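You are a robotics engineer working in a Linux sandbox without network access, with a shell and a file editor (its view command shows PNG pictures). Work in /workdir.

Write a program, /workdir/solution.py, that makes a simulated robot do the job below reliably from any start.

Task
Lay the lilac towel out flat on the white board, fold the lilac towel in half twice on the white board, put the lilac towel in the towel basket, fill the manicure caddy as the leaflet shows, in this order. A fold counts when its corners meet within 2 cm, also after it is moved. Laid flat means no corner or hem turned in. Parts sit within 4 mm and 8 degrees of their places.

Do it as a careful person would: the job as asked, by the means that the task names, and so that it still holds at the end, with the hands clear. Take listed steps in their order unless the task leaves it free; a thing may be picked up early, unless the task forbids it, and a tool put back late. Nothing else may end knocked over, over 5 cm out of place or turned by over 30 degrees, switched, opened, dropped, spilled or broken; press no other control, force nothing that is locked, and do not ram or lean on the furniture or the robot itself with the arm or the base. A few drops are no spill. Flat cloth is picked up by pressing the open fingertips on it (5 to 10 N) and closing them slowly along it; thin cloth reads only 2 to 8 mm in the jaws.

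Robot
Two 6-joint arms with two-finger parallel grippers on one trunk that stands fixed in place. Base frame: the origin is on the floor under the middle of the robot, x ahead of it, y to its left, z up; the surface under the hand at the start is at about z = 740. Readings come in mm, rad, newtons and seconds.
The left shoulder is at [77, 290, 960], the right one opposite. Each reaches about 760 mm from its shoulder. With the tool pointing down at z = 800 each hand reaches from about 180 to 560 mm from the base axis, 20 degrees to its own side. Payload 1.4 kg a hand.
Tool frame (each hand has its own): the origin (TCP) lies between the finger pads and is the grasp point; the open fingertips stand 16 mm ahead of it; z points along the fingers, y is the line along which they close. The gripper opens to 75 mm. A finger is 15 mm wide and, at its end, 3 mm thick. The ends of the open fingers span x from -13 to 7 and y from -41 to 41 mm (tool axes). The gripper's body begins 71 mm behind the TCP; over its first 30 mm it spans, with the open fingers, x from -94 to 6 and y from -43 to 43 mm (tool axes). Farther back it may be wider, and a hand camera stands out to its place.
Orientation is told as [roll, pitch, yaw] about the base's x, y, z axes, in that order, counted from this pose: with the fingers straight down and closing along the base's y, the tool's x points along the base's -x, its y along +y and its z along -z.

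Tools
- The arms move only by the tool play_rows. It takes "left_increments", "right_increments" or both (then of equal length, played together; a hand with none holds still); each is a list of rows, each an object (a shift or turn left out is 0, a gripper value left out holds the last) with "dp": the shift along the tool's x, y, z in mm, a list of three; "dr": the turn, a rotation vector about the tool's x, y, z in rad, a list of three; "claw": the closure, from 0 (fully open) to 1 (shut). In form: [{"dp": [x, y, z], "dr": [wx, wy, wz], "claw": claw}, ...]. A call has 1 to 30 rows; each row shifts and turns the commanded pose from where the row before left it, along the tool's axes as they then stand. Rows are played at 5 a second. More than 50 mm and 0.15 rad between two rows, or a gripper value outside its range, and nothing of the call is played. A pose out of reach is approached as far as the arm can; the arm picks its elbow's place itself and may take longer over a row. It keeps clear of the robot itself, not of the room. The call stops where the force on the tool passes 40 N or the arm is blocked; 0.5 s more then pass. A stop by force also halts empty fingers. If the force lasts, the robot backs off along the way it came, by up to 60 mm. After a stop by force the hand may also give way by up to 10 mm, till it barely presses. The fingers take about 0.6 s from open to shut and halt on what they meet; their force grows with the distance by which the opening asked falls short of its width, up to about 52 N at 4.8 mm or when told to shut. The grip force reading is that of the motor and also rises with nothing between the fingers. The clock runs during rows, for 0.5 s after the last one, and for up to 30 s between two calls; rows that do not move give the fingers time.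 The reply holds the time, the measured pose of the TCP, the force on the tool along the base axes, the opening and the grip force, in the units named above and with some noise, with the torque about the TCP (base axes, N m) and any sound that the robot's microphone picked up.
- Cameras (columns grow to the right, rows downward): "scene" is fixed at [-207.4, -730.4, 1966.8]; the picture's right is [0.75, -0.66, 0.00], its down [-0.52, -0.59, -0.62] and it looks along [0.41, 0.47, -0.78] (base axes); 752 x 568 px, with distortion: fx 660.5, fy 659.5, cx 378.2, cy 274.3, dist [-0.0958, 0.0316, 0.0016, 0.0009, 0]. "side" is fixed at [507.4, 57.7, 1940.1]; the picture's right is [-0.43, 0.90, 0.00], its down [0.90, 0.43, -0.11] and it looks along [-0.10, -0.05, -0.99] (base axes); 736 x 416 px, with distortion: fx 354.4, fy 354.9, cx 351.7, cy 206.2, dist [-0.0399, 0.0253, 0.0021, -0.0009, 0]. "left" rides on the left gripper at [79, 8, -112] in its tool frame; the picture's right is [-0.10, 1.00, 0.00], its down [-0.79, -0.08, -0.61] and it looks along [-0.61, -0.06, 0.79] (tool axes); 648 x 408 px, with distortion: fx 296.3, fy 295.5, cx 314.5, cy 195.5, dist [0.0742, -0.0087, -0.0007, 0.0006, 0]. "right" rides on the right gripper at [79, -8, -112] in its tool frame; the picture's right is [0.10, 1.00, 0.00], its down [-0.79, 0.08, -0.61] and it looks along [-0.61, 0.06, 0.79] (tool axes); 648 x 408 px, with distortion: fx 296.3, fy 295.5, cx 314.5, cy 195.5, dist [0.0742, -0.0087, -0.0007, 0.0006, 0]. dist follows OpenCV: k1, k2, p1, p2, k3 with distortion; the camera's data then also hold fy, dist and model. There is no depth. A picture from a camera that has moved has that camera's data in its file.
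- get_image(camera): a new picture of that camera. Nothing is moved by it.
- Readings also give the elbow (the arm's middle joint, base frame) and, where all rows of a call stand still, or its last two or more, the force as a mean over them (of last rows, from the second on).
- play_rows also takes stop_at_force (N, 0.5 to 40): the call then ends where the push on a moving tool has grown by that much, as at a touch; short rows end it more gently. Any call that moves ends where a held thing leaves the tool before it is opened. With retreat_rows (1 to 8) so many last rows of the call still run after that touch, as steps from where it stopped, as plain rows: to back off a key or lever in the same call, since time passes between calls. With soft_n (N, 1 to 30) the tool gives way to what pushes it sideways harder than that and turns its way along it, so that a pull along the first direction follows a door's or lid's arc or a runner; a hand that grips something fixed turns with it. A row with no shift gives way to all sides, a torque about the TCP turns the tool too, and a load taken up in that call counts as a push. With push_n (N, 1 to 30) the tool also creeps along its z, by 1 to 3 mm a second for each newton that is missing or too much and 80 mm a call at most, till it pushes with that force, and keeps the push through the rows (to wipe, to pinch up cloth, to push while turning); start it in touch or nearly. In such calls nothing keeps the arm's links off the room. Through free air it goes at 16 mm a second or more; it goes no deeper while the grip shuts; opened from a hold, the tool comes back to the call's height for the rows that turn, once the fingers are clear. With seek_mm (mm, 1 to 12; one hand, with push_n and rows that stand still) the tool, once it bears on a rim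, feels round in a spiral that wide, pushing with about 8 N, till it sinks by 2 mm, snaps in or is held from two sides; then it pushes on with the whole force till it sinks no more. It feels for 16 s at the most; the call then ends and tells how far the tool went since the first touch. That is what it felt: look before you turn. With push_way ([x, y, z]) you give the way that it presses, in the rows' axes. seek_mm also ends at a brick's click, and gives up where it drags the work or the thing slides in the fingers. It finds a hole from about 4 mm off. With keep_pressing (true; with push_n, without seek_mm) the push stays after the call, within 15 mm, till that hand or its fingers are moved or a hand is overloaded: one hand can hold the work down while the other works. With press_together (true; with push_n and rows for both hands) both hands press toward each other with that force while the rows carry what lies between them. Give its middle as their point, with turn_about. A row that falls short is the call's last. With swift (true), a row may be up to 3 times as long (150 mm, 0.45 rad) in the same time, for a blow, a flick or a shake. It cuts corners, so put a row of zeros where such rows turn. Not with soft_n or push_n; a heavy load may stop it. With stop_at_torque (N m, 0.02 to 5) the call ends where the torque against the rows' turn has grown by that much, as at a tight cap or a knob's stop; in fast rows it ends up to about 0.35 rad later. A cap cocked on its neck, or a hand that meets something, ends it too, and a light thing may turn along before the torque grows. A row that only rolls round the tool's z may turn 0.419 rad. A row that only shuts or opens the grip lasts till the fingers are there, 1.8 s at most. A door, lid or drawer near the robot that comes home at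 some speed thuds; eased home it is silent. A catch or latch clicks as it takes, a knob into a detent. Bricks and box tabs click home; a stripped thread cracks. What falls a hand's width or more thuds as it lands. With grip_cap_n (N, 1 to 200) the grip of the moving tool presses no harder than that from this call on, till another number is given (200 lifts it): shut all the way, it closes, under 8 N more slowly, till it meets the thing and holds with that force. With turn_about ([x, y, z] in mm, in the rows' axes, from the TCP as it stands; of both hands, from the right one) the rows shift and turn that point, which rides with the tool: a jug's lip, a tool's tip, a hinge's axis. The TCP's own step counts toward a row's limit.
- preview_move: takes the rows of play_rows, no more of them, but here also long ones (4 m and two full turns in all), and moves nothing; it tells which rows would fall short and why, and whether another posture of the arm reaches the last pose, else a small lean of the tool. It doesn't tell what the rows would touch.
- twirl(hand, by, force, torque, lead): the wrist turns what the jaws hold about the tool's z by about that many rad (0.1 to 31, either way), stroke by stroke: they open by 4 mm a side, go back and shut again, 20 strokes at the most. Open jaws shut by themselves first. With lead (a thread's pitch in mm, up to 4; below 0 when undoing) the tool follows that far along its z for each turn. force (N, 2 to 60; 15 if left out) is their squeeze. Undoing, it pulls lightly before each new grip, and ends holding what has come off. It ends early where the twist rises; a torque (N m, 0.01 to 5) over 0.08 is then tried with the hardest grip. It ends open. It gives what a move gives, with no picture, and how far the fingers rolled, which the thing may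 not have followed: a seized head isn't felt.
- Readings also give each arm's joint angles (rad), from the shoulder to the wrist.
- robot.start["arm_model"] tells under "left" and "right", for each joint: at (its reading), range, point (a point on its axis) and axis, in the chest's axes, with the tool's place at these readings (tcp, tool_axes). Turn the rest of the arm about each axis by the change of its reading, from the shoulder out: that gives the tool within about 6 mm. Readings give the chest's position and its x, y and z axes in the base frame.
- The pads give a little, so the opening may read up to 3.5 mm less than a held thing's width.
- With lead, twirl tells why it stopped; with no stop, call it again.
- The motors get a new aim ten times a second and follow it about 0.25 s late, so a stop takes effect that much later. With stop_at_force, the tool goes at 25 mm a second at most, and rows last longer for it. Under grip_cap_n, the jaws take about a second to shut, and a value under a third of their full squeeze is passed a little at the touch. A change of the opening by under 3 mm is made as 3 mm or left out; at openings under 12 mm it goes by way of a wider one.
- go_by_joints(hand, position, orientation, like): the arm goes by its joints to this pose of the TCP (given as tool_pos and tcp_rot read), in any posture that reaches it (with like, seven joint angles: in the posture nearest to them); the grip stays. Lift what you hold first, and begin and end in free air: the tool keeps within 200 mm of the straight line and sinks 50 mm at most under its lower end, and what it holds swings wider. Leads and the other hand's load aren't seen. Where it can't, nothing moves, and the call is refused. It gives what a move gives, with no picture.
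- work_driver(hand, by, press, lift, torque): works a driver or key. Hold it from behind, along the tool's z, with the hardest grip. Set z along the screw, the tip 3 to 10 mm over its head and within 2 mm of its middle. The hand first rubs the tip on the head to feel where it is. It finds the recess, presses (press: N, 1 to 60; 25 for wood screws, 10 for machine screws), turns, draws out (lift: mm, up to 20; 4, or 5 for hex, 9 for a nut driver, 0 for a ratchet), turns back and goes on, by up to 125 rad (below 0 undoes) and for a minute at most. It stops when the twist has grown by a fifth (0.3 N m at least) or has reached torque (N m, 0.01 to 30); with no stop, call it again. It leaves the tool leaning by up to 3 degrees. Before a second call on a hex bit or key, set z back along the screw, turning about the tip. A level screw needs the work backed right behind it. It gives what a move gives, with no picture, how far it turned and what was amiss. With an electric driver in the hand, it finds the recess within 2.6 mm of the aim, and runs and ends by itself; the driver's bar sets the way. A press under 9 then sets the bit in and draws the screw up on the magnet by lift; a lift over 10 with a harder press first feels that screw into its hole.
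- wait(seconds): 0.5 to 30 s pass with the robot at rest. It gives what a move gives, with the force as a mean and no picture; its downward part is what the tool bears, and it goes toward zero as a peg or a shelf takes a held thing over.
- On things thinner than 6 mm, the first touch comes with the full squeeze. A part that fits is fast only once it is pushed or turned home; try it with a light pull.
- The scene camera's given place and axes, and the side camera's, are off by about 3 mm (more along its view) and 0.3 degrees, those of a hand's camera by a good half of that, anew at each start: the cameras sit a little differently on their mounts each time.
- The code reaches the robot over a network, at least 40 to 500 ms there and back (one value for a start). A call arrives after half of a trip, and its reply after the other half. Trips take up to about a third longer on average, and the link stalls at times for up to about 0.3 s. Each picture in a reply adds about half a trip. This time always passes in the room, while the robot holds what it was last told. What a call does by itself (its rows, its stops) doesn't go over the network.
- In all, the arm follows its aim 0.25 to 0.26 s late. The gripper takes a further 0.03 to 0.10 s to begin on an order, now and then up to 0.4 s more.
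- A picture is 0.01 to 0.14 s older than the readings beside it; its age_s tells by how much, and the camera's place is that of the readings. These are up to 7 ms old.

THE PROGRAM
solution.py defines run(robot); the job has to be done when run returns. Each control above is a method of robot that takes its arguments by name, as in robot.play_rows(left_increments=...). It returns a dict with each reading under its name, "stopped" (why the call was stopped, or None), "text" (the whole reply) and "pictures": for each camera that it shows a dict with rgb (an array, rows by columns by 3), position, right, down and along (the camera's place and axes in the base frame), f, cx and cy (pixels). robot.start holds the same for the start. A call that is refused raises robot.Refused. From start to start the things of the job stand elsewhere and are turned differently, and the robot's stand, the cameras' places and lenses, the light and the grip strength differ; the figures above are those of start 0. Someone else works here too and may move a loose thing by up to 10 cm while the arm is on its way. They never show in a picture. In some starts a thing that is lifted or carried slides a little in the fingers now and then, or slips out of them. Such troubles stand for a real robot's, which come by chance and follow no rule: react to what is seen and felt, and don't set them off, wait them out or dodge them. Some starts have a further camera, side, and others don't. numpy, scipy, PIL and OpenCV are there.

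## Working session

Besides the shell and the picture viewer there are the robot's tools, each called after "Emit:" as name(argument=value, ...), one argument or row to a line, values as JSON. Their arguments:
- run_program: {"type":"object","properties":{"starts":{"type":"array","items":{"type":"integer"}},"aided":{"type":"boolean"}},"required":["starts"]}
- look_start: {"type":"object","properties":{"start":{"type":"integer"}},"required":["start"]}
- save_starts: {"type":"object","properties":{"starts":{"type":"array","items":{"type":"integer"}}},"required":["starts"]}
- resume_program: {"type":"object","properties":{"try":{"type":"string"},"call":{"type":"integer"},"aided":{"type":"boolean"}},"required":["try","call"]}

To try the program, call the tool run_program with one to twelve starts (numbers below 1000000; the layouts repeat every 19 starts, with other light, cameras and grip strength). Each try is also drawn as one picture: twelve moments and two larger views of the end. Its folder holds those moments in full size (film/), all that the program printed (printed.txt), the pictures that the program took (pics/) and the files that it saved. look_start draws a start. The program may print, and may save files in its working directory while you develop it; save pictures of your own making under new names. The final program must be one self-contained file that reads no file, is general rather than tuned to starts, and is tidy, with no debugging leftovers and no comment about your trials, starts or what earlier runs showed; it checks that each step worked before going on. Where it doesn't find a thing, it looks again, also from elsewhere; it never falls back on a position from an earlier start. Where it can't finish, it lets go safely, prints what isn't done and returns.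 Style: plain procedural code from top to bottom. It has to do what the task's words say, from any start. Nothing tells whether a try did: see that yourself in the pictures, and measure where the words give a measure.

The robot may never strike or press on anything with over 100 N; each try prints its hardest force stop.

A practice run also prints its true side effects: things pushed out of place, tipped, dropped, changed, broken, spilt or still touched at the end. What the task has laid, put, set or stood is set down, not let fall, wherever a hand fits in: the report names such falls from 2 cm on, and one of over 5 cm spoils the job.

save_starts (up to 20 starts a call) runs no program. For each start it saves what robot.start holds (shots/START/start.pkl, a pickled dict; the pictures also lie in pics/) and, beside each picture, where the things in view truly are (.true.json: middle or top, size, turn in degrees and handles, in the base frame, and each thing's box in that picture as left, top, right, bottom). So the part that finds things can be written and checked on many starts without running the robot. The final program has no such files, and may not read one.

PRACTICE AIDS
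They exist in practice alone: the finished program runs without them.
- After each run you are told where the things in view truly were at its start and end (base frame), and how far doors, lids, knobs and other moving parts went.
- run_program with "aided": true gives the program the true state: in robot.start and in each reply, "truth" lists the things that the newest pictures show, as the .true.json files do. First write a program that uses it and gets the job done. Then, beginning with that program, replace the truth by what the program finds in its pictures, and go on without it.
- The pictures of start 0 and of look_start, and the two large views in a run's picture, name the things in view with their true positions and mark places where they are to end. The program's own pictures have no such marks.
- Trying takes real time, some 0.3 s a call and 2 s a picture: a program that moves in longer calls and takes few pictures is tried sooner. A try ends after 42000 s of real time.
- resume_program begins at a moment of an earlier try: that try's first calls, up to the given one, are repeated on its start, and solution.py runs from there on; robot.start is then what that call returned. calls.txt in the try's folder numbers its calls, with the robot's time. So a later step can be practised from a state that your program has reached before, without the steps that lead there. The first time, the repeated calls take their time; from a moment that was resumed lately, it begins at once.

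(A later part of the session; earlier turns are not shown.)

Emit:
run_program(
  starts=[38,39,41,42,44,46,47,48,50,51,53,55],
  aided=true,
)

```text
start 38: the program ran to its end; ended at 366 s after 143 calls; force stops 0; side effects: none; picture: runs/013_start38/film.png
truly, at the start (base frame, mm): lilac towel middle [522.0, -68.0, 763.0], its own corners [[450.0, 14.0, 748.0], [434.0, -114.0, 748.0], [596.0, -112.0, 748.0], [537.0, 18.0, 748.0]], 31% lying open; white board top [480.0, -68.0, 744.0], turned -91.0 degrees; towel basket top [441.0, -447.0, 745.0], turned -94.0 degrees; manicure caddy middle [568.0, 299.0, 753.0], turned -86.0 degrees; base coat bottle middle [343.0, 276.0, 780.0], turned -90.0 degrees; red lacquer bottle middle [323.0, 384.0, 780.0], turned 168.0 degrees; plum lacquer bottle middle [291.0, 256.0, 776.0], turned -20.0 degrees; top coat bottle middle [390.0, 433.0, 776.0], turned 117.0 degrees; remover bottle middle [414.0, 230.0, 789.0], turned -90.0 degrees; cuticle oil bottle middle [397.0, 367.0, 785.0], turned 113.0 degrees; hand cream pot middle [414.0, 305.0, 771.0], turned -90.0 degrees; bottle tray middle [380.0, 305.0, 744.0], turned -90.0 degrees; white board middle [480.0, -68.0, 742.0], turned -91.0 degrees; towel basket middle [441.0, -447.0, 762.0], turned -94.0 degrees
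truly, at the end (base frame, mm): lilac towel middle [528.0, -6.0, 760.0], its own corners [[616.0, -61.0, 750.0], [371.0, -21.0, 748.0], [562.0, -149.0, 748.0], [560.0, 151.0, 751.0]], 38% lying open; white board top [480.0, -68.0, 744.0], turned -91.0 degrees; towel basket top [441.0, -447.0, 745.0], turned -94.0 degrees; manicure caddy middle [568.0, 299.0, 753.0], turned -86.0 degrees; base coat bottle middle [343.0, 276.0, 780.0], turned -90.0 degrees; red lacquer bottle middle [323.0, 384.0, 780.0], turned 168.0 degrees; plum lacquer bottle middle [291.0, 256.0, 776.0], turned -20.0 degrees; top coat bottle middle [390.0, 433.0, 776.0], turned 117.0 degrees; remover bottle middle [414.0, 230.0, 789.0], turned -90.0 degrees; cuticle oil bottle middle [397.0, 367.0, 785.0], turned 113.0 degrees; hand cream pot middle [414.0, 305.0, 771.0], turned -90.0 degrees; white board middle [480.0, -68.0, 742.0], turned -91.0 degrees; manicure leaflet middle [797.0, 286.0, 873.0], turned -85.0 degrees; bottle tray middle [380.0, 305.0, 744.0], turned -90.0 degrees; towel basket middle [441.0, -447.0, 762.0], turned -94.0 degrees

start 39: the program ran to its end; ended at 396 s after 145 calls; force stops 0; side effects: none; picture: runs/013_start39/film.png
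truly, at the start (base frame, mm): lilac towel middle [448.0, -27.0, 763.0], its own corners [[374.0, 53.0, 748.0], [361.0, -75.0, 748.0], [522.0, -69.0, 748.0], [461.0, 60.0, 748.0]], 31% lying open; white board top [405.0, -27.0, 744.0], turned -90.0 degrees; towel basket top [371.0, -391.0, 745.0], turned -92.0 degrees; manicure caddy middle [530.0, 380.0, 753.0], turned -172.0 degrees; base coat bottle middle [293.0, 326.0, 780.0], turned -90.0 degrees; red lacquer bottle middle [293.0, 440.0, 780.0], turned -90.0 degrees; plum lacquer bottle middle [293.0, 269.0, 780.0], turned -90.0 degrees; top coat bottle middle [241.0, 402.0, 776.0], turned 34.0 degrees; remover bottle middle [364.0, 280.0, 789.0], turned -90.0 degrees; cuticle oil bottle middle [342.0, 447.0, 785.0], turned 130.0 degrees; hand cream pot middle [364.0, 355.0, 771.0], turned -90.0 degrees; white board middle [405.0, -27.0, 742.0], turned -90.0 degrees; bottle tray middle [330.0, 355.0, 744.0], turned -90.0 degrees; towel basket middle [371.0, -391.0, 762.0], turned -92.0 degrees
truly, at the end (base frame, mm): lilac towel middle [487.0, 84.0, 762.0], its own corners [[381.0, 172.0, 749.0], [480.0, -64.0, 760.0], [372.0, 1.0, 751.0], [494.0, 187.0, 748.0]], 37% lying open; white board top [405.0, -27.0, 744.0], turned -90.0 degrees; towel basket top [371.0, -391.0, 745.0], turned -92.0 degrees; manicure caddy middle [530.0, 380.0, 753.0], turned -172.0 degrees; base coat bottle middle [293.0, 326.0, 780.0], turned -90.0 degrees; red lacquer bottle middle [293.0, 440.0, 780.0], turned -90.0 degrees; plum lacquer bottle middle [293.0, 269.0, 780.0], turned -90.0 degrees; top coat bottle middle [241.0, 402.0, 776.0], turned 34.0 degrees; remover bottle middle [364.0, 280.0, 789.0], turned -90.0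 degrees; cuticle oil bottle middle [342.0, 447.0, 785.0], turned 130.0 degrees; hand cream pot middle [364.0, 355.0, 771.0], turned -90.0 degrees; white board middle [405.0, -27.0, 742.0], turned -90.0 degrees; manicure leaflet middle [793.0, 224.0, 873.0], turned -86.0 degrees; bottle tray middle [330.0, 355.0, 744.0], turned -90.0 degrees

start 41: the program ran to its end; ended at 389 s after 152 calls; force stops 0; side effects: none; picture: runs/013_start41/film.png
truly, at the start (base frame, mm): lilac towel middle [573.0, -79.0, 763.0], its own corners [[499.0, 2.0, 748.0], [486.0, -127.0, 748.0], [648.0, -121.0, 748.0], [586.0, 8.0, 748.0]], 31% lying open; white board top [531.0, -79.0, 744.0], turned -90.0 degrees; towel basket top [483.0, -445.0, 745.0], turned -94.0 degrees; manicure caddy middle [627.0, 321.0, 753.0], turned -83.0 degrees; base coat bottle middle [393.0, 276.0, 780.0], turned -90.0 degrees; red lacquer bottle middle [382.0, 378.0, 780.0], turned 76.0 degrees; plum lacquer bottle middle [393.0, 219.0, 780.0], turned -90.0 degrees; top coat bottle middle [341.0, 229.0, 776.0], turned -116.0 degrees; remover bottle middle [464.0, 230.0, 789.0], turned -90.0 degrees; cuticle oil bottle middle [464.0, 380.0, 785.0], turned -90.0 degrees; hand cream pot middle [455.0, 301.0, 771.0], turned -100.0 degrees; bottle tray middle [430.0, 305.0, 744.0], turned -90.0 degrees; white board middle [531.0, -79.0, 742.0], turned -90.0 degrees; towel basket middle [483.0, -445.0, 762.0], turned -94.0 degrees
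truly, at the end (base frame, mm): lilac towel middle [461.0, -123.0, 757.0], its own corners [[515.0, -213.0, 757.0], [514.0, -221.0, 767.0], [528.0, -204.0, 772.0], [516.0, -216.0, 752.0]], 28% lying open; white board top [531.0, -79.0, 744.0], turned -90.0 degrees; towel basket top [483.0, -445.0, 745.0], turned -94.0 degrees; manicure caddy middle [627.0, 321.0, 753.0], turned -83.0 degrees; base coat bottle middle [393.0, 276.0, 780.0], turned -90.0 degrees; red lacquer bottle middle [382.0, 378.0, 780.0], turned 76.0 degrees; plum lacquer bottle middle [393.0, 219.0, 780.0], turned -90.0 degrees; top coat bottle middle [341.0, 229.0, 776.0], turned -116.0 degrees; remover bottle middle [464.0, 230.0, 789.0], turned -90.0 degrees; cuticle oil bottle middle [464.0, 380.0, 785.0], turned -90.0 degrees; hand cream pot middle [455.0, 301.0, 771.0], turned -100.0 degrees; white board middle [531.0, -79.0, 742.0], turned -90.0 degrees; towel basket middle [483.0, -445.0, 762.0], turned -94.0 degrees; bottle tray middle [430.0, 305.0, 744.0], turned -90.0 degrees

start 42: the program ran to its end; ended at 364 s after 144 calls; force stops 0; side effects: none; picture: runs/013_start42/film.png
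truly, at the start (base frame, mm): lilac towel middle [429.0, 81.0, 763.0], its own corners [[354.0, 160.0, 748.0], [344.0, 32.0, 748.0], [505.0, 41.0, 748.0], [441.0, 168.0, 748.0]], 31% lying open; white board top [387.0, 80.0, 744.0], turned -89.0 degrees; towel basket top [334.0, -305.0, 745.0], turned -86.0 degrees; manicure caddy middle [436.0, 485.0, 753.0], turned 89.0 degrees; base coat bottle middle [243.0, 426.0, 780.0], turned -90.0 degrees; red lacquer bottle middle [229.0, 583.0, 776.0], turned -81.0 degrees; plum lacquer bottle middle [243.0, 369.0, 780.0], turned -90.0 degrees; top coat bottle middle [269.0, 516.0, 780.0], turned 107.0 degrees; remover bottle middle [314.0, 380.0, 789.0], turned -90.0 degrees; cuticle oil bottle middle [314.0, 530.0, 785.0], turned -90.0 degrees; hand cream pot middle [327.0, 445.0, 771.0], turned 149.0 degrees; white board middle [387.0, 80.0, 742.0], turned -89.0 degrees; bottle tray middle [280.0, 455.0, 744.0], turned -90.0 degrees; towel basket middle [334.0, -305.0, 762.0], turned -86.0 degrees
truly, at the end (base frame, mm): lilac towel middle [402.0, 62.0, 755.0], its own corners [[329.0, 103.0, 754.0], [467.0, -154.0, 743.0], [246.0, -23.0, 748.0], [424.0, 291.0, 764.0]], 60% lying open; white board top [387.0, 80.0, 744.0], turned -89.0 degrees; towel basket top [334.0, -305.0, 745.0], turned -86.0 degrees; manicure caddy middle [436.0, 485.0, 753.0], turned 89.0 degrees; base coat bottle middle [243.0, 426.0, 780.0], turned -90.0 degrees; red lacquer bottle middle [229.0, 583.0, 776.0], turned -81.0 degrees; plum lacquer bottle middle [243.0, 369.0, 780.0], turned -90.0 degrees; top coat bottle middle [269.0, 516.0, 780.0], turned 107.0 degrees; remover bottle middle [314.0, 380.0, 789.0], turned -90.0 degrees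; cuticle oil bottle middle [314.0, 530.0, 785.0], turned -90.0 degrees; hand cream pot middle [327.0, 445.0, 771.0], turned 149.0 degrees; white board middle [387.0, 80.0, 742.0], turned -89.0 degrees; towel basket middle [334.0, -305.0, 762.0], turned -86.0 degrees; bottle tray middle [280.0, 455.0, 744.0], turned -90.0 degrees; manicure leaflet middle [716.0, 424.0, 873.0], turned -88.0 degrees

start 44: the program ran to its end; ended at 357 s after 131 calls; force stops 0; side effects: none; picture: runs/013_start44/film.png
truly, at the start (base frame, mm): lilac towel middle [410.0, -21.0, 763.0], its own corners [[335.0, 58.0, 748.0], [325.0, -70.0, 748.0], [486.0, -61.0, 748.0], [422.0, 66.0, 748.0]], 31% lying open; white board top [368.0, -21.0, 744.0], turned -89.0 degrees; towel basket top [343.0, -398.0, 745.0], turned -89.0 degrees; manicure caddy middle [499.0, 413.0, 753.0], turned -90.0 degrees; base coat bottle middle [243.0, 327.0, 780.0], turned -90.0 degrees; red lacquer bottle middle [243.0, 441.0, 780.0], turned -90.0 degrees; plum lacquer bottle middle [243.0, 270.0, 780.0], turned -90.0 degrees; top coat bottle middle [243.0, 384.0, 780.0], turned -90.0 degrees; remover bottle middle [314.0, 280.0, 789.0], turned -90.0 degrees; cuticle oil bottle middle [314.0, 430.0, 785.0], turned -90.0 degrees; hand cream pot middle [314.0, 355.0, 771.0], turned -90.0 degrees; white board middle [368.0, -21.0, 742.0], turned -89.0 degrees; bottle tray middle [280.0, 355.0, 744.0], turned -90.0 degrees; manicure leaflet middle [690.0, 248.0, 873.0], turned -88.0 degrees; towel basket middle [343.0, -398.0, 762.0], turned -89.0 degrees
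truly, at the end (base frame, mm): lilac towel middle [456.0, 13.0, 750.0], its own corners [[323.0, 96.0, 761.0], [350.0, -159.0, 748.0], [558.0, -169.0, 760.0], [579.0, 95.0, 775.0]], 76% lying open; white board top [368.0, -21.0, 744.0], turned -89.0 degrees; towel basket top [343.0, -398.0, 745.0], turned -89.0 degrees; manicure caddy middle [499.0, 413.0, 753.0], turned -90.0 degrees; base coat bottle middle [243.0, 327.0, 780.0], turned -90.0 degrees; red lacquer bottle middle [243.0, 441.0, 780.0], turned -90.0 degrees; plum lacquer bottle middle [243.0, 270.0, 780.0], turned -90.0 degrees; top coat bottle middle [243.0, 384.0, 780.0], turned -90.0 degrees; remover bottle middle [314.0, 280.0, 789.0], turned -90.0 degrees; cuticle oil bottle middle [314.0, 430.0, 785.0], turned -90.0 degrees; hand cream pot middle [314.0, 355.0, 771.0], turned -90.0 degrees; manicure leaflet middle [690.0, 248.0, 873.0], turned -88.0 degrees; white board middle [368.0, -21.0, 742.0], turned -89.0 degrees; towel basket middle [343.0, -398.0, 762.0], turned -89.0 degrees; bottle tray middle [280.0, 355.0, 744.0], turned -90.0 degrees

start 46: the program ran to its end; ended at 374 s after 142 calls; force stops 0; side effects: none; picture: runs/013_start46/film.png
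truly, at the start (base frame, mm): lilac towel middle [522.0, 90.0, 763.0], its own corners [[449.0, 170.0, 748.0], [436.0, 42.0, 748.0], [597.0, 48.0, 748.0], [536.0, 176.0, 748.0]], 31% lying open; white board top [480.0, 90.0, 744.0], turned -90.0 degrees; towel basket top [437.0, -302.0, 745.0], turned -92.0 degrees; manicure caddy middle [592.0, 502.0, 753.0], turned -106.0 degrees; base coat bottle middle [290.0, 343.0, 776.0], turned 102.0 degrees; red lacquer bottle middle [354.0, 532.0, 780.0], turned -163.0 degrees; plum lacquer bottle middle [332.0, 370.0, 780.0], turned -93.0 degrees; top coat bottle middle [343.0, 483.0, 780.0], turned -90.0 degrees; remover bottle middle [414.0, 380.0, 789.0], turned -90.0 degrees; cuticle oil bottle middle [414.0, 530.0, 785.0], turned -90.0 degrees; hand cream pot middle [414.0, 455.0, 771.0], turned -90.0 degrees; bottle tray middle [380.0, 455.0, 744.0], turned -90.0 degrees; white board middle [480.0, 90.0, 742.0], turned -90.0 degrees; towel basket middle [437.0, -302.0, 762.0], turned -92.0 degrees
truly, at the end (base frame, mm): lilac towel middle [426.0, 95.0, 761.0], its own corners [[446.0, -22.0, 748.0], [384.0, -11.0, 767.0], [385.0, 111.0, 783.0], [496.0, 111.0, 750.0]], 28% lying open; white board top [480.0, 90.0, 744.0], turned -90.0 degrees; towel basket top [437.0, -302.0, 745.0], turned -92.0 degrees; manicure caddy middle [592.0, 502.0, 753.0], turned -106.0 degrees; base coat bottle middle [290.0, 343.0, 776.0], turned 102.0 degrees; red lacquer bottle middle [354.0, 532.0, 780.0], turned -163.0 degrees; plum lacquer bottle middle [332.0, 370.0, 780.0], turned -93.0 degrees; top coat bottle middle [343.0, 483.0, 780.0], turned -90.0 degrees; remover bottle middle [414.0, 380.0, 789.0], turned -90.0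 degrees; cuticle oil bottle middle [414.0, 530.0, 785.0], turned -90.0 degrees; hand cream pot middle [414.0, 455.0, 771.0], turned -90.0 degrees; white board middle [480.0, 90.0, 742.0], turned -90.0 degrees; bottle tray middle [380.0, 455.0, 744.0], turned -90.0 degrees; towel basket middle [437.0, -302.0, 762.0], turned -92.0 degrees

start 47: the program ran to its end; ended at 277 s after 109 calls; force stops 0; side effects: none; picture: runs/013_start47/film.png
truly, at the start (base frame, mm): lilac towel middle [411.0, 32.0, 763.0], its own corners [[336.0, 110.0, 748.0], [326.0, -18.0, 748.0], [487.0, -8.0, 748.0], [422.0, 119.0, 748.0]], 31% lying open; white board top [369.0, 31.0, 744.0], turned -88.0 degrees; towel basket top [331.0, -347.0, 745.0], turned -86.0 degrees; manicure caddy middle [484.0, 443.0, 753.0], turned -84.0 degrees; base coat bottle middle [191.0, 385.0, 776.0], turned -140.0 degrees; red lacquer bottle middle [269.0, 534.0, 776.0], turned 61.0 degrees; plum lacquer bottle middle [243.0, 319.0, 780.0], turned -90.0 degrees; top coat bottle middle [261.0, 465.0, 780.0], turned -42.0 degrees; remover bottle middle [314.0, 330.0, 789.0], turned -90.0 degrees; cuticle oil bottle middle [314.0, 480.0, 785.0], turned -90.0 degrees; hand cream pot middle [314.0, 405.0, 771.0], turned -90.0 degrees; white board middle [369.0, 31.0, 742.0], turned -88.0 degrees; bottle tray middle [280.0, 405.0, 744.0], turned -90.0 degrees; towel basket middle [331.0, -347.0, 762.0], turned -86.0 degrees; manicure leaflet middle [715.0, 289.0, 873.0], turned -93.0 degrees
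truly, at the end (base frame, mm): lilac towel middle [366.0, -193.0, 770.0], its own corners [[348.0, -219.0, 743.0], [445.0, -145.0, 762.0], [229.0, -118.0, 748.0], [430.0, -136.0, 748.0]], 27% lying open; white board top [369.0, 31.0, 744.0], turned -88.0 degrees; towel basket top [331.0, -347.0, 745.0], turned -86.0 degrees; manicure caddy middle [484.0, 443.0, 753.0], turned -84.0 degrees; base coat bottle middle [191.0, 385.0, 776.0], turned -140.0 degrees; red lacquer bottle middle [269.0, 534.0, 776.0], turned 61.0 degrees; plum lacquer bottle middle [243.0, 319.0, 780.0], turned -90.0 degrees; top coat bottle middle [261.0, 465.0, 780.0], turned -42.0 degrees; remover bottle middle [314.0, 330.0, 789.0], turned -90.0 degrees; cuticle oil bottle middle [314.0, 480.0, 785.0], turned -90.0 degrees; hand cream pot middle [314.0, 405.0, 771.0], turned -90.0 degrees; white board middle [369.0, 31.0, 742.0], turned -88.0 degrees; towel basket middle [331.0, -347.0, 762.0], turned -86.0 degrees

start 48: the program ran to its end; ended at 368 s after 132 calls; force stops 0; side effects: none; picture: runs/013_start48/film.png
truly, at the start (base frame, mm): lilac towel middle [418.0, -63.0, 763.0], its own corners [[352.0, 23.0, 748.0], [328.0, -103.0, 748.0], [489.0, -111.0, 748.0], [439.0, 23.0, 748.0]], 32% lying open; white board top [376.0, -59.0, 744.0], turned -95.0 degrees; towel basket top [350.0, -435.0, 745.0], turned -90.0 degrees; manicure caddy middle [506.0, 326.0, 753.0], turned -100.0 degrees; base coat bottle middle [191.0, 377.0, 776.0], turned -135.0 degrees; red lacquer bottle middle [226.0, 290.0, 780.0], turned 101.0 degrees; plum lacquer bottle middle [243.0, 219.0, 780.0], turned -90.0 degrees; top coat bottle middle [250.0, 369.0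, 780.0], turned -110.0 degrees; remover bottle middle [314.0, 230.0, 789.0], turned -90.0 degrees; cuticle oil bottle middle [305.0, 397.0, 785.0], turned -64.0 degrees; hand cream pot middle [314.0, 305.0, 771.0], turned -90.0 degrees; white board middle [376.0, -59.0, 742.0], turned -95.0 degrees; bottle tray middle [280.0, 305.0, 744.0], turned -90.0 degrees; towel basket middle [350.0, -435.0, 762.0], turned -90.0 degrees
truly, at the end (base frame, mm): lilac towel middle [436.0, 24.0, 755.0], its own corners [[393.0, -182.0, 751.0], [335.0, 105.0, 751.0], [567.0, 191.0, 778.0], [403.0, -117.0, 769.0]], 52% lying open; white board top [376.0, -59.0, 744.0], turned -95.0 degrees; towel basket top [350.0, -435.0, 745.0], turned -90.0 degrees; manicure caddy middle [506.0, 326.0, 753.0], turned -100.0 degrees; base coat bottle middle [191.0, 377.0, 776.0], turned -135.0 degrees; red lacquer bottle middle [226.0, 290.0, 780.0], turned 101.0 degrees; plum lacquer bottle middle [243.0, 219.0, 780.0], turned -90.0 degrees; top coat bottle middle [250.0, 369.0, 780.0], turned -110.0 degrees; remover bottle middle [314.0, 230.0, 789.0], turned -90.0 degrees; cuticle oil bottle middle [305.0, 397.0, 785.0], turned -64.0 degrees; hand cream pot middle [314.0, 305.0, 771.0], turned -90.0 degrees; manicure leaflet middle [738.0, 205.0, 873.0], turned -88.0 degrees; white board middle [376.0, -59.0, 742.0], turned -95.0 degrees; bottle tray middle [280.0, 305.0, 744.0], turned -90.0 degrees; towel basket middle [350.0, -435.0, 762.0], turned -90.0 degrees

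start 50: the program ran to its end; ended at 422 s after 163 calls; force stops 0; side effects: none; picture: runs/013_start50/film.png
truly, at the start (base frame, mm): lilac towel middle [513.0, -53.0, 763.0], its own corners [[437.0, 25.0, 748.0], [428.0, -103.0, 748.0], [589.0, -93.0, 748.0], [524.0, 34.0, 748.0]], 32% lying open; white board top [471.0, -54.0, 744.0], turned -88.0 degrees; towel basket top [442.0, -452.0, 745.0], turned -92.0 degrees; manicure caddy middle [579.0, 328.0, 753.0], turned 10.0 degrees; base coat bottle middle [291.0, 299.0, 776.0], turned 155.0 degrees; red lacquer bottle middle [362.0, 358.0, 780.0], turned -14.0 degrees; plum lacquer bottle middle [407.0, 375.0, 780.0], turned 11.0 degrees; top coat bottle middle [290.0, 412.0, 776.0], turned -108.0 degrees; remover bottle middle [414.0, 230.0, 789.0], turned -90.0 degrees; cuticle oil bottle middle [289.0, 238.0, 781.0], turned 99.0 degrees; hand cream pot middle [414.0, 305.0, 771.0], turned -90.0 degrees; white board middle [471.0, -54.0, 742.0], turned -88.0 degrees; bottle tray middle [381.0, 305.0, 744.0], turned -90.0 degrees; towel basket middle [442.0, -452.0, 762.0], turned -92.0 degrees
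truly, at the end (base frame, mm): lilac towel middle [500.0, 3.0, 752.0], its own corners [[343.0, 28.0, 748.0], [588.0, -202.0, 748.0], [396.0, -36.0, 750.0], [526.0, 229.0, 744.0]], 56% lying open; white board top [471.0, -54.0, 744.0], turned -88.0 degrees; towel basket top [442.0, -452.0, 745.0], turned -92.0 degrees; manicure caddy middle [579.0, 328.0, 753.0], turned 10.0 degrees; base coat bottle middle [291.0, 299.0, 776.0], turned 155.0 degrees; red lacquer bottle middle [362.0, 358.0, 780.0], turned -14.0 degrees; plum lacquer bottle middle [407.0, 375.0, 780.0], turned 11.0 degrees; top coat bottle middle [290.0, 412.0, 776.0], turned -108.0 degrees; remover bottle middle [414.0, 230.0, 789.0], turned -90.0 degrees; cuticle oil bottle middle [289.0, 238.0, 781.0], turned 99.0 degrees; hand cream pot middle [414.0, 305.0, 771.0], turned -90.0 degrees; white board middle [471.0, -54.0, 742.0], turned -88.0 degrees; bottle tray middle [381.0, 305.0, 744.0], turned -90.0 degrees; towel basket middle [442.0, -452.0, 762.0], turned -92.0 degrees; manicure leaflet middle [839.0, 192.0, 873.0], turned -99.0 degrees

start 51: the program ran to its end; ended at 356 s after 146 calls; force stops 0; side effects: none; picture: runs/013_start51/film.png
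truly, at the start (base frame, mm): lilac towel middle [430.0, -9.0, 763.0], its own corners [[355.0, 69.0, 748.0], [345.0, -59.0, 748.0], [506.0, -49.0, 748.0], [441.0, 78.0, 748.0]], 31% lying open; white board top [388.0, -10.0, 744.0], turned -88.0 degrees; towel basket top [323.0, -389.0, 745.0], turned -91.0 degrees; manicure caddy middle [498.0, 423.0, 753.0], turned 83.0 degrees; base coat bottle middle [191.0, 249.0, 776.0], turned 126.0 degrees; red lacquer bottle middle [243.0, 440.0, 780.0], turned -90.0 degrees; plum lacquer bottle middle [243.0, 269.0, 780.0], turned -90.0 degrees; top coat bottle middle [243.0, 384.0, 780.0], turned -90.0 degrees; remover bottle middle [314.0, 280.0, 789.0], turned -90.0 degrees; cuticle oil bottle middle [314.0, 430.0, 785.0], turned -90.0 degrees; hand cream pot middle [314.0, 355.0, 771.0], turned -90.0 degrees; white board middle [388.0, -10.0, 742.0], turned -88.0 degrees; bottle tray middle [280.0, 355.0, 744.0], turned -90.0 degrees; towel basket middle [323.0, -389.0, 762.0], turned -91.0 degrees; manicure leaflet middle [708.0, 305.0, 873.0], turned -94.0 degrees
truly, at the end (base frame, mm): lilac towel middle [382.0, 9.0, 752.0], its own corners [[270.0, 74.0, 751.0], [471.0, -206.0, 748.0], [238.0, -79.0, 748.0], [408.0, 237.0, 743.0]], 58% lying open; white board top [388.0, -10.0, 744.0], turned -88.0 degrees; towel basket top [323.0, -389.0, 745.0], turned -91.0 degrees; manicure caddy middle [498.0, 423.0, 753.0], turned 83.0 degrees; base coat bottle middle [191.0, 249.0, 776.0], turned 126.0 degrees; red lacquer bottle middle [243.0, 440.0, 780.0], turned -90.0 degrees; plum lacquer bottle middle [243.0, 269.0, 780.0], turned -90.0 degrees; top coat bottle middle [243.0, 384.0, 780.0], turned -90.0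 degrees; remover bottle middle [314.0, 280.0, 789.0], turned -90.0 degrees; cuticle oil bottle middle [314.0, 430.0, 785.0], turned -90.0 degrees; hand cream pot middle [314.0, 355.0, 771.0], turned -90.0 degrees; white board middle [388.0, -10.0, 742.0], turned -88.0 degrees; bottle tray middle [280.0, 355.0, 744.0], turned -90.0 degrees; towel basket middle [323.0, -389.0, 762.0], turned -91.0 degrees; manicure leaflet middle [708.0, 305.0, 873.0], turned -94.0 degrees; mounting plate middle [390.0, 360.0, 501.0], turned -90.0 degrees

start 53: the program ran to its end; ended at 368 s after 146 calls; force stops 0; side effects: none; picture: runs/013_start53/film.png
truly, at the start (base frame, mm): lilac towel middle [569.0, 2.0, 763.0], its own corners [[496.0, 82.0, 748.0], [483.0, -46.0, 748.0], [644.0, -41.0, 748.0], [583.0, 88.0, 748.0]], 31% lying open; white board top [527.0, 2.0, 744.0], turned -90.0 degrees; towel basket top [499.0, -406.0, 745.0], turned -89.0 degrees; manicure caddy middle [628.0, 373.0, 753.0], turned -80.0 degrees; base coat bottle middle [393.0, 326.0, 780.0], turned -90.0 degrees; red lacquer bottle middle [393.0, 440.0, 780.0], turned -90.0 degrees; plum lacquer bottle middle [393.0, 269.0, 780.0], turned -90.0 degrees; top coat bottle middle [388.0, 396.0, 780.0], turned -118.0 degrees; remover bottle middle [464.0, 280.0, 789.0], turned -90.0 degrees; cuticle oil bottle middle [482.0, 447.0, 785.0], turned 5.0 degrees; hand cream pot middle [464.0, 355.0, 771.0], turned -90.0 degrees; bottle tray middle [430.0, 355.0, 744.0], turned -90.0 degrees; white board middle [527.0, 2.0, 742.0], turned -90.0 degrees
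truly, at the end (base frame, mm): lilac towel middle [546.0, 4.0, 750.0], its own corners [[434.0, -25.0, 753.0], [419.0, 174.0, 749.0], [683.0, 159.0, 752.0], [687.0, -100.0, 748.0]], 79% lying open; white board top [527.0, 2.0, 744.0], turned -90.0 degrees; towel basket top [499.0, -406.0, 745.0], turned -89.0 degrees; manicure caddy middle [628.0, 373.0, 753.0], turned -80.0 degrees; base coat bottle middle [393.0, 326.0, 780.0], turned -90.0 degrees; red lacquer bottle middle [393.0, 440.0, 780.0], turned -90.0 degrees; plum lacquer bottle middle [393.0, 269.0, 780.0], turned -90.0 degrees; top coat bottle middle [388.0, 396.0, 780.0], turned -118.0 degrees; remover bottle middle [464.0, 280.0, 789.0], turned -90.0 degrees; cuticle oil bottle middle [482.0, 447.0, 785.0], turned 5.0 degrees; hand cream pot middle [464.0, 355.0, 771.0], turned -90.0 degrees; white board middle [527.0, 2.0, 742.0], turned -90.0 degrees; manicure leaflet middle [880.0, 306.0, 873.0], turned -88.0 degrees; bottle tray middle [430.0, 355.0, 744.0], turned -90.0 degrees; towel basket middle [499.0, -406.0, 762.0], turned -89.0 degrees

start 55: the program ran to its end; ended at 397 s after 144 calls; force stops 0; side effects: none; picture: runs/013_start55/film.png
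truly, at the start (base frame, mm): lilac towel middle [423.0, 79.0, 763.0], its own corners [[347.0, 156.0, 748.0], [338.0, 28.0, 748.0], [499.0, 39.0, 748.0], [433.0, 166.0, 748.0]], 31% lying open; white board top [381.0, 77.0, 744.0], turned -88.0 degrees; towel basket top [345.0, -292.0, 745.0], turned -91.0 degrees; manicure caddy middle [490.0, 520.0, 753.0], turned 77.0 degrees; base coat bottle middle [190.0, 430.0, 776.0], turned -9.0 degrees; red lacquer bottle middle [283.0, 524.0, 780.0], turned -106.0 degrees; plum lacquer bottle middle [243.0, 370.0, 780.0], turned -90.0 degrees; top coat bottle middle [246.0, 414.0, 780.0], turned 105.0 degrees; remover bottle middle [314.0, 380.0, 789.0], turned -90.0 degrees; cuticle oil bottle middle [335.0, 526.0, 785.0], turned -24.0 degrees; hand cream pot middle [314.0, 455.0, 771.0], turned -90.0 degrees; bottle tray middle [280.0, 455.0, 744.0], turned -90.0 degrees; white board middle [381.0, 77.0, 742.0], turned -88.0 degrees; towel basket middle [345.0, -292.0, 762.0], turned -91.0 degrees
truly, at the end (base frame, mm): lilac towel middle [400.0, 67.0, 752.0], its own corners [[399.0, -165.0, 744.0], [243.0, 147.0, 748.0], [459.0, 293.0, 748.0], [321.0, -5.0, 748.0]], 62% lying open; white board top [381.0, 77.0, 744.0], turned -88.0 degrees; towel basket top [345.0, -292.0, 745.0], turned -91.0 degrees; manicure caddy middle [490.0, 520.0, 753.0], turned 77.0 degrees; base coat bottle middle [190.0, 430.0, 776.0], turned -9.0 degrees; red lacquer bottle middle [283.0, 524.0, 780.0], turned -106.0 degrees; plum lacquer bottle middle [243.0, 370.0, 780.0], turned -90.0 degrees; top coat bottle middle [246.0, 414.0, 780.0], turned 105.0 degrees; remover bottle middle [314.0, 380.0, 789.0], turned -90.0 degrees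; cuticle oil bottle middle [335.0, 526.0, 785.0], turned -24.0 degrees; hand cream pot middle [314.0, 455.0, 771.0], turned -90.0 degrees; towel basket middle [345.0, -292.0, 762.0], turned -91.0 degrees; white board middle [381.0, 77.0, 742.0], turned -88.0 degrees; bottle tray middle [280.0, 455.0, 744.0], turned -90.0 degrees; manicure leaflet middle [738.0, 398.0, 873.0], turned -81.0 degrees
```

```bash
cd /workdir/runs; for k in 41 47 38 46; do echo "== $k"; cut -c1-200 013_start$k/res.txt | sed "s/np\.//g; s/['\"]//g"; done
```

```text
== 41
locate_board #0-0 t=0+0 [-6.6, 1.8]
  see_towel #0-3 t=0+5 (open 0.31 area 0.36, [0.13@2:70])
    pinch #3-11 t=5+19 (True, [r w5.4 c2[3, 13, 50] sure 0.13 slant 0.8])
    draw_out right #11-13 t=24+11 (True, r w5.4 c2[0, -5, 56])
    second_corner left #13-15 t=35+4 None
  see_towel #18-21 t=45+7 (open 0.47 area 0.47, [0.12@2:28])
    pinch #21-29 t=52+18 (True, [l w4.1 c0[-2, -4, 13] sure 0.45 slant 0.8])
    draw_out left #29-32 t=70+16 (True, l w3.0 c0[-5, 3, 7])
    second_corner right #32-34 t=87+3 0.68@3:21
    pinch #34-41 t=90+14 (True, [r w4.3 c3[15, 1, 13] sure 0.68 slant 1.6])
    spread_out #41-49 t=104+34 (True, span 223, [l w3.0 c0[-3, -3, 12], r w4.3 c3[9, 2, 11]])
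  see_towel #51-54 t=148+9 (open 0.98 area 0.99, [0.89@2:2, 0.40@3:2, 0.11@0:17, 0.93@1:3])
  shape_of #54-56 t=157+3 (None, {size: 4.7, blunt: 0.9, off: 1.2}, [[156, 150, 3], [-191, 169, 1], [-211, -109, -2], [152, -106, 3]])
    pinch #56-65 t=159+16 (True, [l w2.7 c1[10, -4, 16] sure 0.93 slant 1.6, r w3.0 c2[16, 3, 11] sure 0.89 slant 1.6])
   !! call 66 spread_out stopped in row 16 (right hand): the held thing left the tool; the commanded pose is now the measured one []
    spread_out #65-66 t=175+5 (False, span 207, [l w2.7 c1[7, -6, 14], r w0.0 c1[-198, 20, 71]])
    draw_out left #66-71 t=180+21 (True, l w2.4 c1[9, 3, 12])
    second_corner right #71-73 t=201+4 0.85@3:18
    pinch #73-80 t=204+15 (True, [r w3.8 c3[-13, -1, 15] sure 0.85 slant 1.6])
    spread_out #80-90 t=219+31 (True, span 403, [l w2.4 c1[9, -3, 14], r w3.8 c3[-19, -2, 14]])
  see_towel #92-96 t=254+9 (open 0.59 area 0.61, [0.59@3:5, 0.47@1:9, 0.68@0:1])
    pinch #96-104 t=264+15 (True, [l w3.0 c1[14, -3, 4] sure 0.47 slant 1.6, r w4.3 c0[24, 3, 10] sure 0.68 slant 1.6])
    spread_out #104-110 t=279+19 (True, span 328, [l w3.0 c1[16, -3, 5], r w3.8 c0[22, 3, 7]])
  see_towel #112-115 t=302+7 (open 1.0 area 1.01, [0.34@0:5, 0.76@3:8, 0.69@2:6, 0.71@1:8])
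  shape_of #115-115 t=309+0 (0, {off: 0.9}, [[-157, -167, 3], [-143, 193, 8], [129, 175, 3], [110, -188, 10]])
    pinch #115-123 t=309+16 (True, [l w3.5 c1[8, -4, -8] sure 1.00 slant 0.0, r w3.8 c0[-6, -2, 17] sure 1.00 slant 0.0])
    fold_over #123-131 t=324+12 (True, [l w3.5 c1[9, -4, -10], r w3.8 c0[-6, -2, 17]], pairs [38, 38, 46, 46] spread 367 (3d 367))
  fold_forward #115-133 t=309+32 (True, pairs [6, 6, 14, 14] spread 366 (3d 366), [[-36, -187, 21], [-15, 163, 9], [-8, 175, 3], [-32, -191, 10]])
  see_towel #133-136 t=341+9 (open 0.52 area 0.52, [0.62@0:130, 0.79@3:4, 0.30@2:3])
  shape_of #136-136 t=350+0 (1, {off: 0.9}, [[-36, -187, 21], [-15, 163, 9], [-8, 175, 3], [-32, -191, 10]])
    pinch #136-144 t=350+17 (True, [l w7.0 c1[-39, 10, 7] sure 1.00 slant 0.0])
    fold_over #144-150 t=367+12 (True, [l w7.0 c1[-41, 12, 5]], pairs [4, 4, 8, 8] spread 78 (3d 85))
  fold_across #136-152 t=350+39 (True, pairs [3, 3, 5, 16] spread 22 (3d 26), [[-16, -134, 12], [-17, -142, 22], [-3, -125, 27], [-15, -137, 7]])
cloth stopped Late()
== 47
locate_board #0-0 t=0+0 [0.9, -2.3]
  see_towel #0-3 t=0+6 (open 0.31 area 0.37, [])
    pinch #3-10 t=6+15 (True, [r w3.4 c2[3, 7, 44] sure 0.07 slant 0.8])
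    draw_out right #10-12 t=21+11 (True, r w3.4 c2[16, -38, 57])
    second_corner left #12-14 t=31+4 None
  see_towel #17-20 t=42+7 (open 0.41 area 0.41, [0.13@0:3])
    pinch #20-28 t=48+19 (True, [l w3.6 c0[-1, 0, 14] sure 0.45 slant 0.8])
    draw_out left #28-31 t=67+17 (True, l w3.1 c0[-2, -1, 13])
    second_corner right #31-33 t=84+4 0.45@2:5
    pinch #33-40 t=88+15 (True, [r w2.0 c2[7, -1, 14] sure 0.45 slant 0.8])
    spread_out #40-50 t=103+30 (True, span 414, [l w3.1 c0[-3, 3, 13], r w1.7 c2[9, -1, 10]])
  see_towel #52-55 t=137+8 (open 0.56 area 0.57, [0.41@1:2, 0.68@3:2])
   !! call 62 pinch None [left hand out of reach, approached as far as the arm can: row 1 (row 1: the arm would meet the robots body; short by 4.0 mm and 0.017 rad)]
   !! call 63 pinch None [left hand out of reach, approached as far as the arm can: row 1 (row 1: the arm would meet the robots body; short by 22.0 mm and 0.07 rad)]
    pinch #55-64 t=145+19 (True, [l w37.2 c3[-10, -11, 39] sure 0.68 slant 1.6])
    draw_out left #64-67 t=164+16 (True, l w37.2 c0[-22, 62, 67])
    second_corner right #67-69 t=180+4 0.40@1:17
    pinch #69-76 t=184+14 (True, [r w4.2 c1[21, 5, 13] sure 0.40 slant 1.6])
    spread_out #76-87 t=198+34 (True, span 404, [l w37.2 c3[-311, 180, 73], r w4.2 c1[18, 4, 10]])
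    locate_board #96-100 t=255+9 [-0.8, 1.0]
  see_towel #89-102 t=237+30 (open 0.27 area 0.51, [0.30@0:214, 0.22@2:0])
   !! call 105 pinch None [left hand out of reach, approached as far as the arm can: row 4 (row 4: the arm would meet the robots body; short by 13.0 mm and 0.0 rad)]
   !! call 106 pinch None [left hand out of reach, approached as far as the arm can: row 1 (row 1: the arm would meet the robots body; short by 9.0 mm and 0.0 rad)]
   !! call 107 pinch None [left hand out of reach, approached as far as the arm can: row 1 (row 1: the arm would meet the robots body; short by 4.0 mm and 0.0 rad)]
   !! call 108 pinch None [left hand out of reach, approached as far as the arm can: row 1 (row 1: the arm would meet the robots body; short by 26.0 mm and 0.035 rad)]
Traceback (most recent call last):
Refused: row 1 steps farther than a row can; nothing moved

== 38
locate_board #0-0 t=0+0 [4.0, -2.2]
  see_towel #0-3 t=0+6 (open 0.31 area 0.34, [0.22@2:66])
    pinch #3-10 t=6+14 (True, [r w3.0 c2[9, 4, 44] sure 0.22 slant 0.8])
    draw_out right #10-12 t=20+11 (True, r w3.0 c2[15, -31, 64])
    second_corner left #12-14 t=31+3 None
  see_towel #17-20 t=40+6 (open 0.46 area 0.49, [0.26@0:4])
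    pinch #20-28 t=46+17 (True, [l w2.9 c0[-9, 0, 4] sure 0.45 slant 0.8])
    draw_out left #28-31 t=63+16 (True, l w2.7 c0[-11, -2, 3])
    second_corner right #31-33 t=80+3 0.45@2:11
    pinch #33-41 t=83+15 (True, [r w4.2 c2[8, 1, 0] sure 0.45 slant 0.8])
    spread_out #41-51 t=98+28 (True, span 399, [l w2.7 c0[-12, 2, 2], r w3.6 c2[8, 2, -1]])
  see_towel #53-56 t=135+8 (open 0.51 area 0.50, [0.14@0:47, 0.71@3:2, 0.65@1:3])
    pinch #56-64 t=143+14 (True, [l w6.7 c0[29, -2, -10] sure 0.45 slant 0.8, r w4.2 c1[19, 6, 12] sure 0.65 slant 1.6])
    spread_out #64-70 t=157+20 (True, span 237, [l w6.5 c0[29, 6, -9], r w4.0 c1[24, 4, 13]])
  see_towel #72-75 t=182+9 (open 0.56 area 0.60, [])
    pinch #75-84 t=191+18 (True, [l w3.2 c0[13, 2, 5] sure 0.45 slant 0.8])
    draw_out left #84-86 t=209+11 (True, l w3.0 c0[11, -2, 3])
    second_corner right #86-88 t=221+3 0.80@1:19
    pinch #88-96 t=224+15 (True, [r w4.0 c1[16, 17, 14] sure 0.80 slant 1.6])
    spread_out #96-102 t=239+21 (True, span 232, [l w2.9 c0[14, -2, 2], r w4.0 c1[21, 16, 9]])
  see_towel #104-107 t=264+9 (open 0.64 area 0.64, [0.85@2:73, 0.33@1:40, 0.88@3:2])
    pinch #107-116 t=273+15 (True, [l w5.3 c3[-12, 1, 20] sure 0.88 slant 1.6, r w8.0 c2[-47, 12, 10] sure 0.85 slant 1.6])
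    spread_out #116-122 t=288+18 (True, span 255, [l w5.1 c3[-12, 1, 19], r w6.1 c2[-44, 12, 12]])
  see_towel #124-127 t=311+6 (open 0.81 area 0.80, [0.76@2:68, 0.14@1:74, 0.96@0:5, 0.94@3:3])
    pinch #127-135 t=317+16 (True, [l w2.5 c3[72, 7, 37] sure 0.00 slant 0.0])
    draw_out left #135-138 t=332+18 (True, l w2.3 c3[37, 30, -15])
    second_corner right #138-140 t=351+4 None
cloth stopped Late()
== 46
locate_board #0-0 t=0+0 [1.6, -3.4]
  see_towel #0-3 t=0+6 (open 0.31 area 0.37, [])
    pinch #3-11 t=6+18 (True, [l w8.2 c2[-33, -10, 44] sure 0.07 slant 0.8])
    draw_out left #11-15 t=24+19 (True, l w7.9 c2[-13, -23, 51])
    second_corner right #15-17 t=43+4 None
  see_towel #20-23 t=58+6 (open 0.31 area 0.37, [])
    pinch #23-31 t=64+17 (True, [l w4.5 c0[6, -3, -9] sure 0.45 slant 0.8])
    draw_out left #31-35 t=81+20 (True, l w4.2 c0[4, 3, -12])
    second_corner right #35-37 t=100+4 0.45@2:7
    pinch #37-44 t=104+15 (True, [r w6.7 c2[-11, -2, 17] sure 0.45 slant 0.8])
    spread_out #44-50 t=119+20 (True, span 355, [l w4.2 c0[3, 3, -11], r w6.5 c2[-9, -1, 14]])
  see_towel #52-55 t=143+7 (open 0.58 area 0.58, [0.96@0:7, 0.81@3:3])
    pinch #55-64 t=150+16 (True, [l w5.1 c0[-5, 2, 19] sure 0.96 slant 1.6, r w4.5 c3[14, 2, 1] sure 0.81 slant 1.6])
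    spread_out #64-70 t=167+21 (True, span 238, [l w4.7 c0[-8, 6, 20], r w4.2 c3[14, -1, -5]])
  see_towel #72-75 t=192+7 (open 0.99 area 1.02, [0.20@3:4, 0.46@2:5, 0.56@1:8, 0.30@0:15])
  shape_of #75-78 t=199+8 (None, {size: 4.4, bent: 4.8, off: 1.1}, [[-161, 130, 3], [200, 137, -2], [206, -140, 1], [-158, -140, 8]])
   !! call 79 pinch stopped in row 17 (left hand): the arm was blocked (arm near the other arm); the commanded pose is now the measured one []
    pinch #78-79 t=206+4 (False, [l w43.5 c1[20, -3, 131] sure 0.56 slant 1.6, r w52.0 c0[61, 73, 78] sure 0.45 slant 0.8])
    lay_back #79-79 t=210+0 
  see_towel #79-84 t=210+9 (open 0.99 area 1.01, [0.49@3:4, 0.58@2:3, 0.33@1:4, 0.30@0:13])
  shape_of #84-87 t=219+8 (None, {size: 4.5, blunt: 1.8, bent: 4.4, off: 1.2}, [[-161, 130, 3], [200, 137, -2], [206, -140, 1], [-158, -140, 8]])
   !! call 88 pinch None [left hand out of reach, approached as far as the arm can: row 16 (row 16: the arm would meet the other arm; short by 6.0 mm and 0.017 rad)]
    pinch #87-88 t=227+4 (False, [l w43.2 c1[40, 9, 112] sure 0.33 slant 1.6, r w51.7 c0[52, 39, 78] sure 0.45 slant 0.8])
    lay_back #88-88 t=231+0 
  see_towel #88-93 t=231+9 (open 0.99 area 1.01, [0.40@3:4, 0.44@2:3, 0.41@1:5, 0.17@0:15])
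  shape_of #93-96 t=240+7 (None, {size: 4.5, bent: 4.8, off: 1.1}, [[-161, 130, 3], [200, 137, -2], [206, -140, 1], [-158, -140, 8]])
    pinch #96-103 t=248+14 (True, [l w4.2 c0[148, 30, 21] sure 0.00 slant 0.0])
    draw_out left #103-106 t=261+18 (True, l w3.9 c0[102, 39, 70])
    second_corner right #106-108 t=279+3 None
  see_towel #111-114 t=290+6 (open 0.35 area 0.41, [])
    pinch #114-122 t=296+16 (True, [l w6.3 c2[19, -4, 3] sure 0.45 slant 0.8])
    draw_out left #122-126 t=312+19 (True, l w5.7 c2[15, 1, 1])
    second_corner right #126-128 t=332+4 0.20@1:2
    pinch #128-135 t=335+15 (True, [r w6.2 c1[6, 5, 19] sure 0.20 slant 0.8])
   !! call 137 spread_out None [right hand out of reach, approached as far as the arm can: row 11 (row 11: the arm would meet the other arm; short by 4.0 mm and 0.087 rad)]
    spread_out #135-137 t=350+10 (False, span 174, [l w5.6 c2[11, 2, 5], r w3.5 c1[9, 3, 17]])
   !! call 138 spread_out None [left hand out of reach, approached as far as the arm can: row 22 (row 22: the arm would meet the other arm; short by 4.0 mm and 0.017 rad)]
    spread_out #137-138 t=360+5 (False, span 129, [l w3.9 c2[10, 3, 4], r w3.5 c1[9, 1, 18]])
   !! call 139 spread_out None [left hand out of reach, approached as far as the arm can: row 11 (row 11: the arm would meet the other arm; short by 15.0 mm and 0.035 rad)]
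    spread_out #138-139 t=365+3 (False, span 107, [l w3.9 c2[10, 2, 4], r w3.4 c1[9, 2, 18]])
   !! call 140 open_up None [right hand out of reach, approached as far as the arm can: row 7 (row 7: the arm would meet the other arm; short by 11.0 mm and 0.0 rad)]
cloth stopped Late()
```

```bash
cd /workdir; cat dev/states.py; ls runs/013_start41 runs/013_start41/film | head -40
```

```text
from load import *
run=sys.argv[1]; ims=[]; n=int(sys.argv[2]) if len(sys.argv)>2 else 4
for d in sorted(glob.glob(f'/workdir/runs/{run}_start*'),key=lambda d:int(d.split('start')[-1])):
    T=Try(d); row=[]
    for i in T.shots:
        l=T.L[i]
        if l['kw']['camera']=='right' and [e['r'] for e in T.L[:i] if 't' in e['r']][-1]['right_grip_width']<0.5 and l['r']['pictures']['right']['position'][2]>1030 and l['tag']!='':
            v=T.view(i); im,to=ortho(v,pose_of(T.st,'board'),step=2.0)
            for m,p in enumerate(T.corners(i)): u=tuple(np.int32(to(p))); cv2.circle(im,u,2,(0,200,0),1); cv2.putText(im,str(m),u,0,0.4,(0,120,0),1)
            cv2.putText(im,'%d #%d'%(T.k,i+1),(3,14),0,0.5,(0,0,200),1); row.append(im)
    ims+=(row+[np.zeros((10,10,3),np.uint8)]*n)[:n]
mont(ims,'/workdir/v/m1.png',2*n,240,206)
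runs/013_start41:
calls.txt
film
film.png
log.pkl
pics
printed.txt
res.txt
solution.py
start.pkl

runs/013_start41/film:
00_0s.png
01_19s.png
02_49s.png
03_68s.png
04_87s.png
05_118s.png
06_148s.png
07_185s.png
08_226s.png
09_269s.png
10_333s.png
11_389s.png
```

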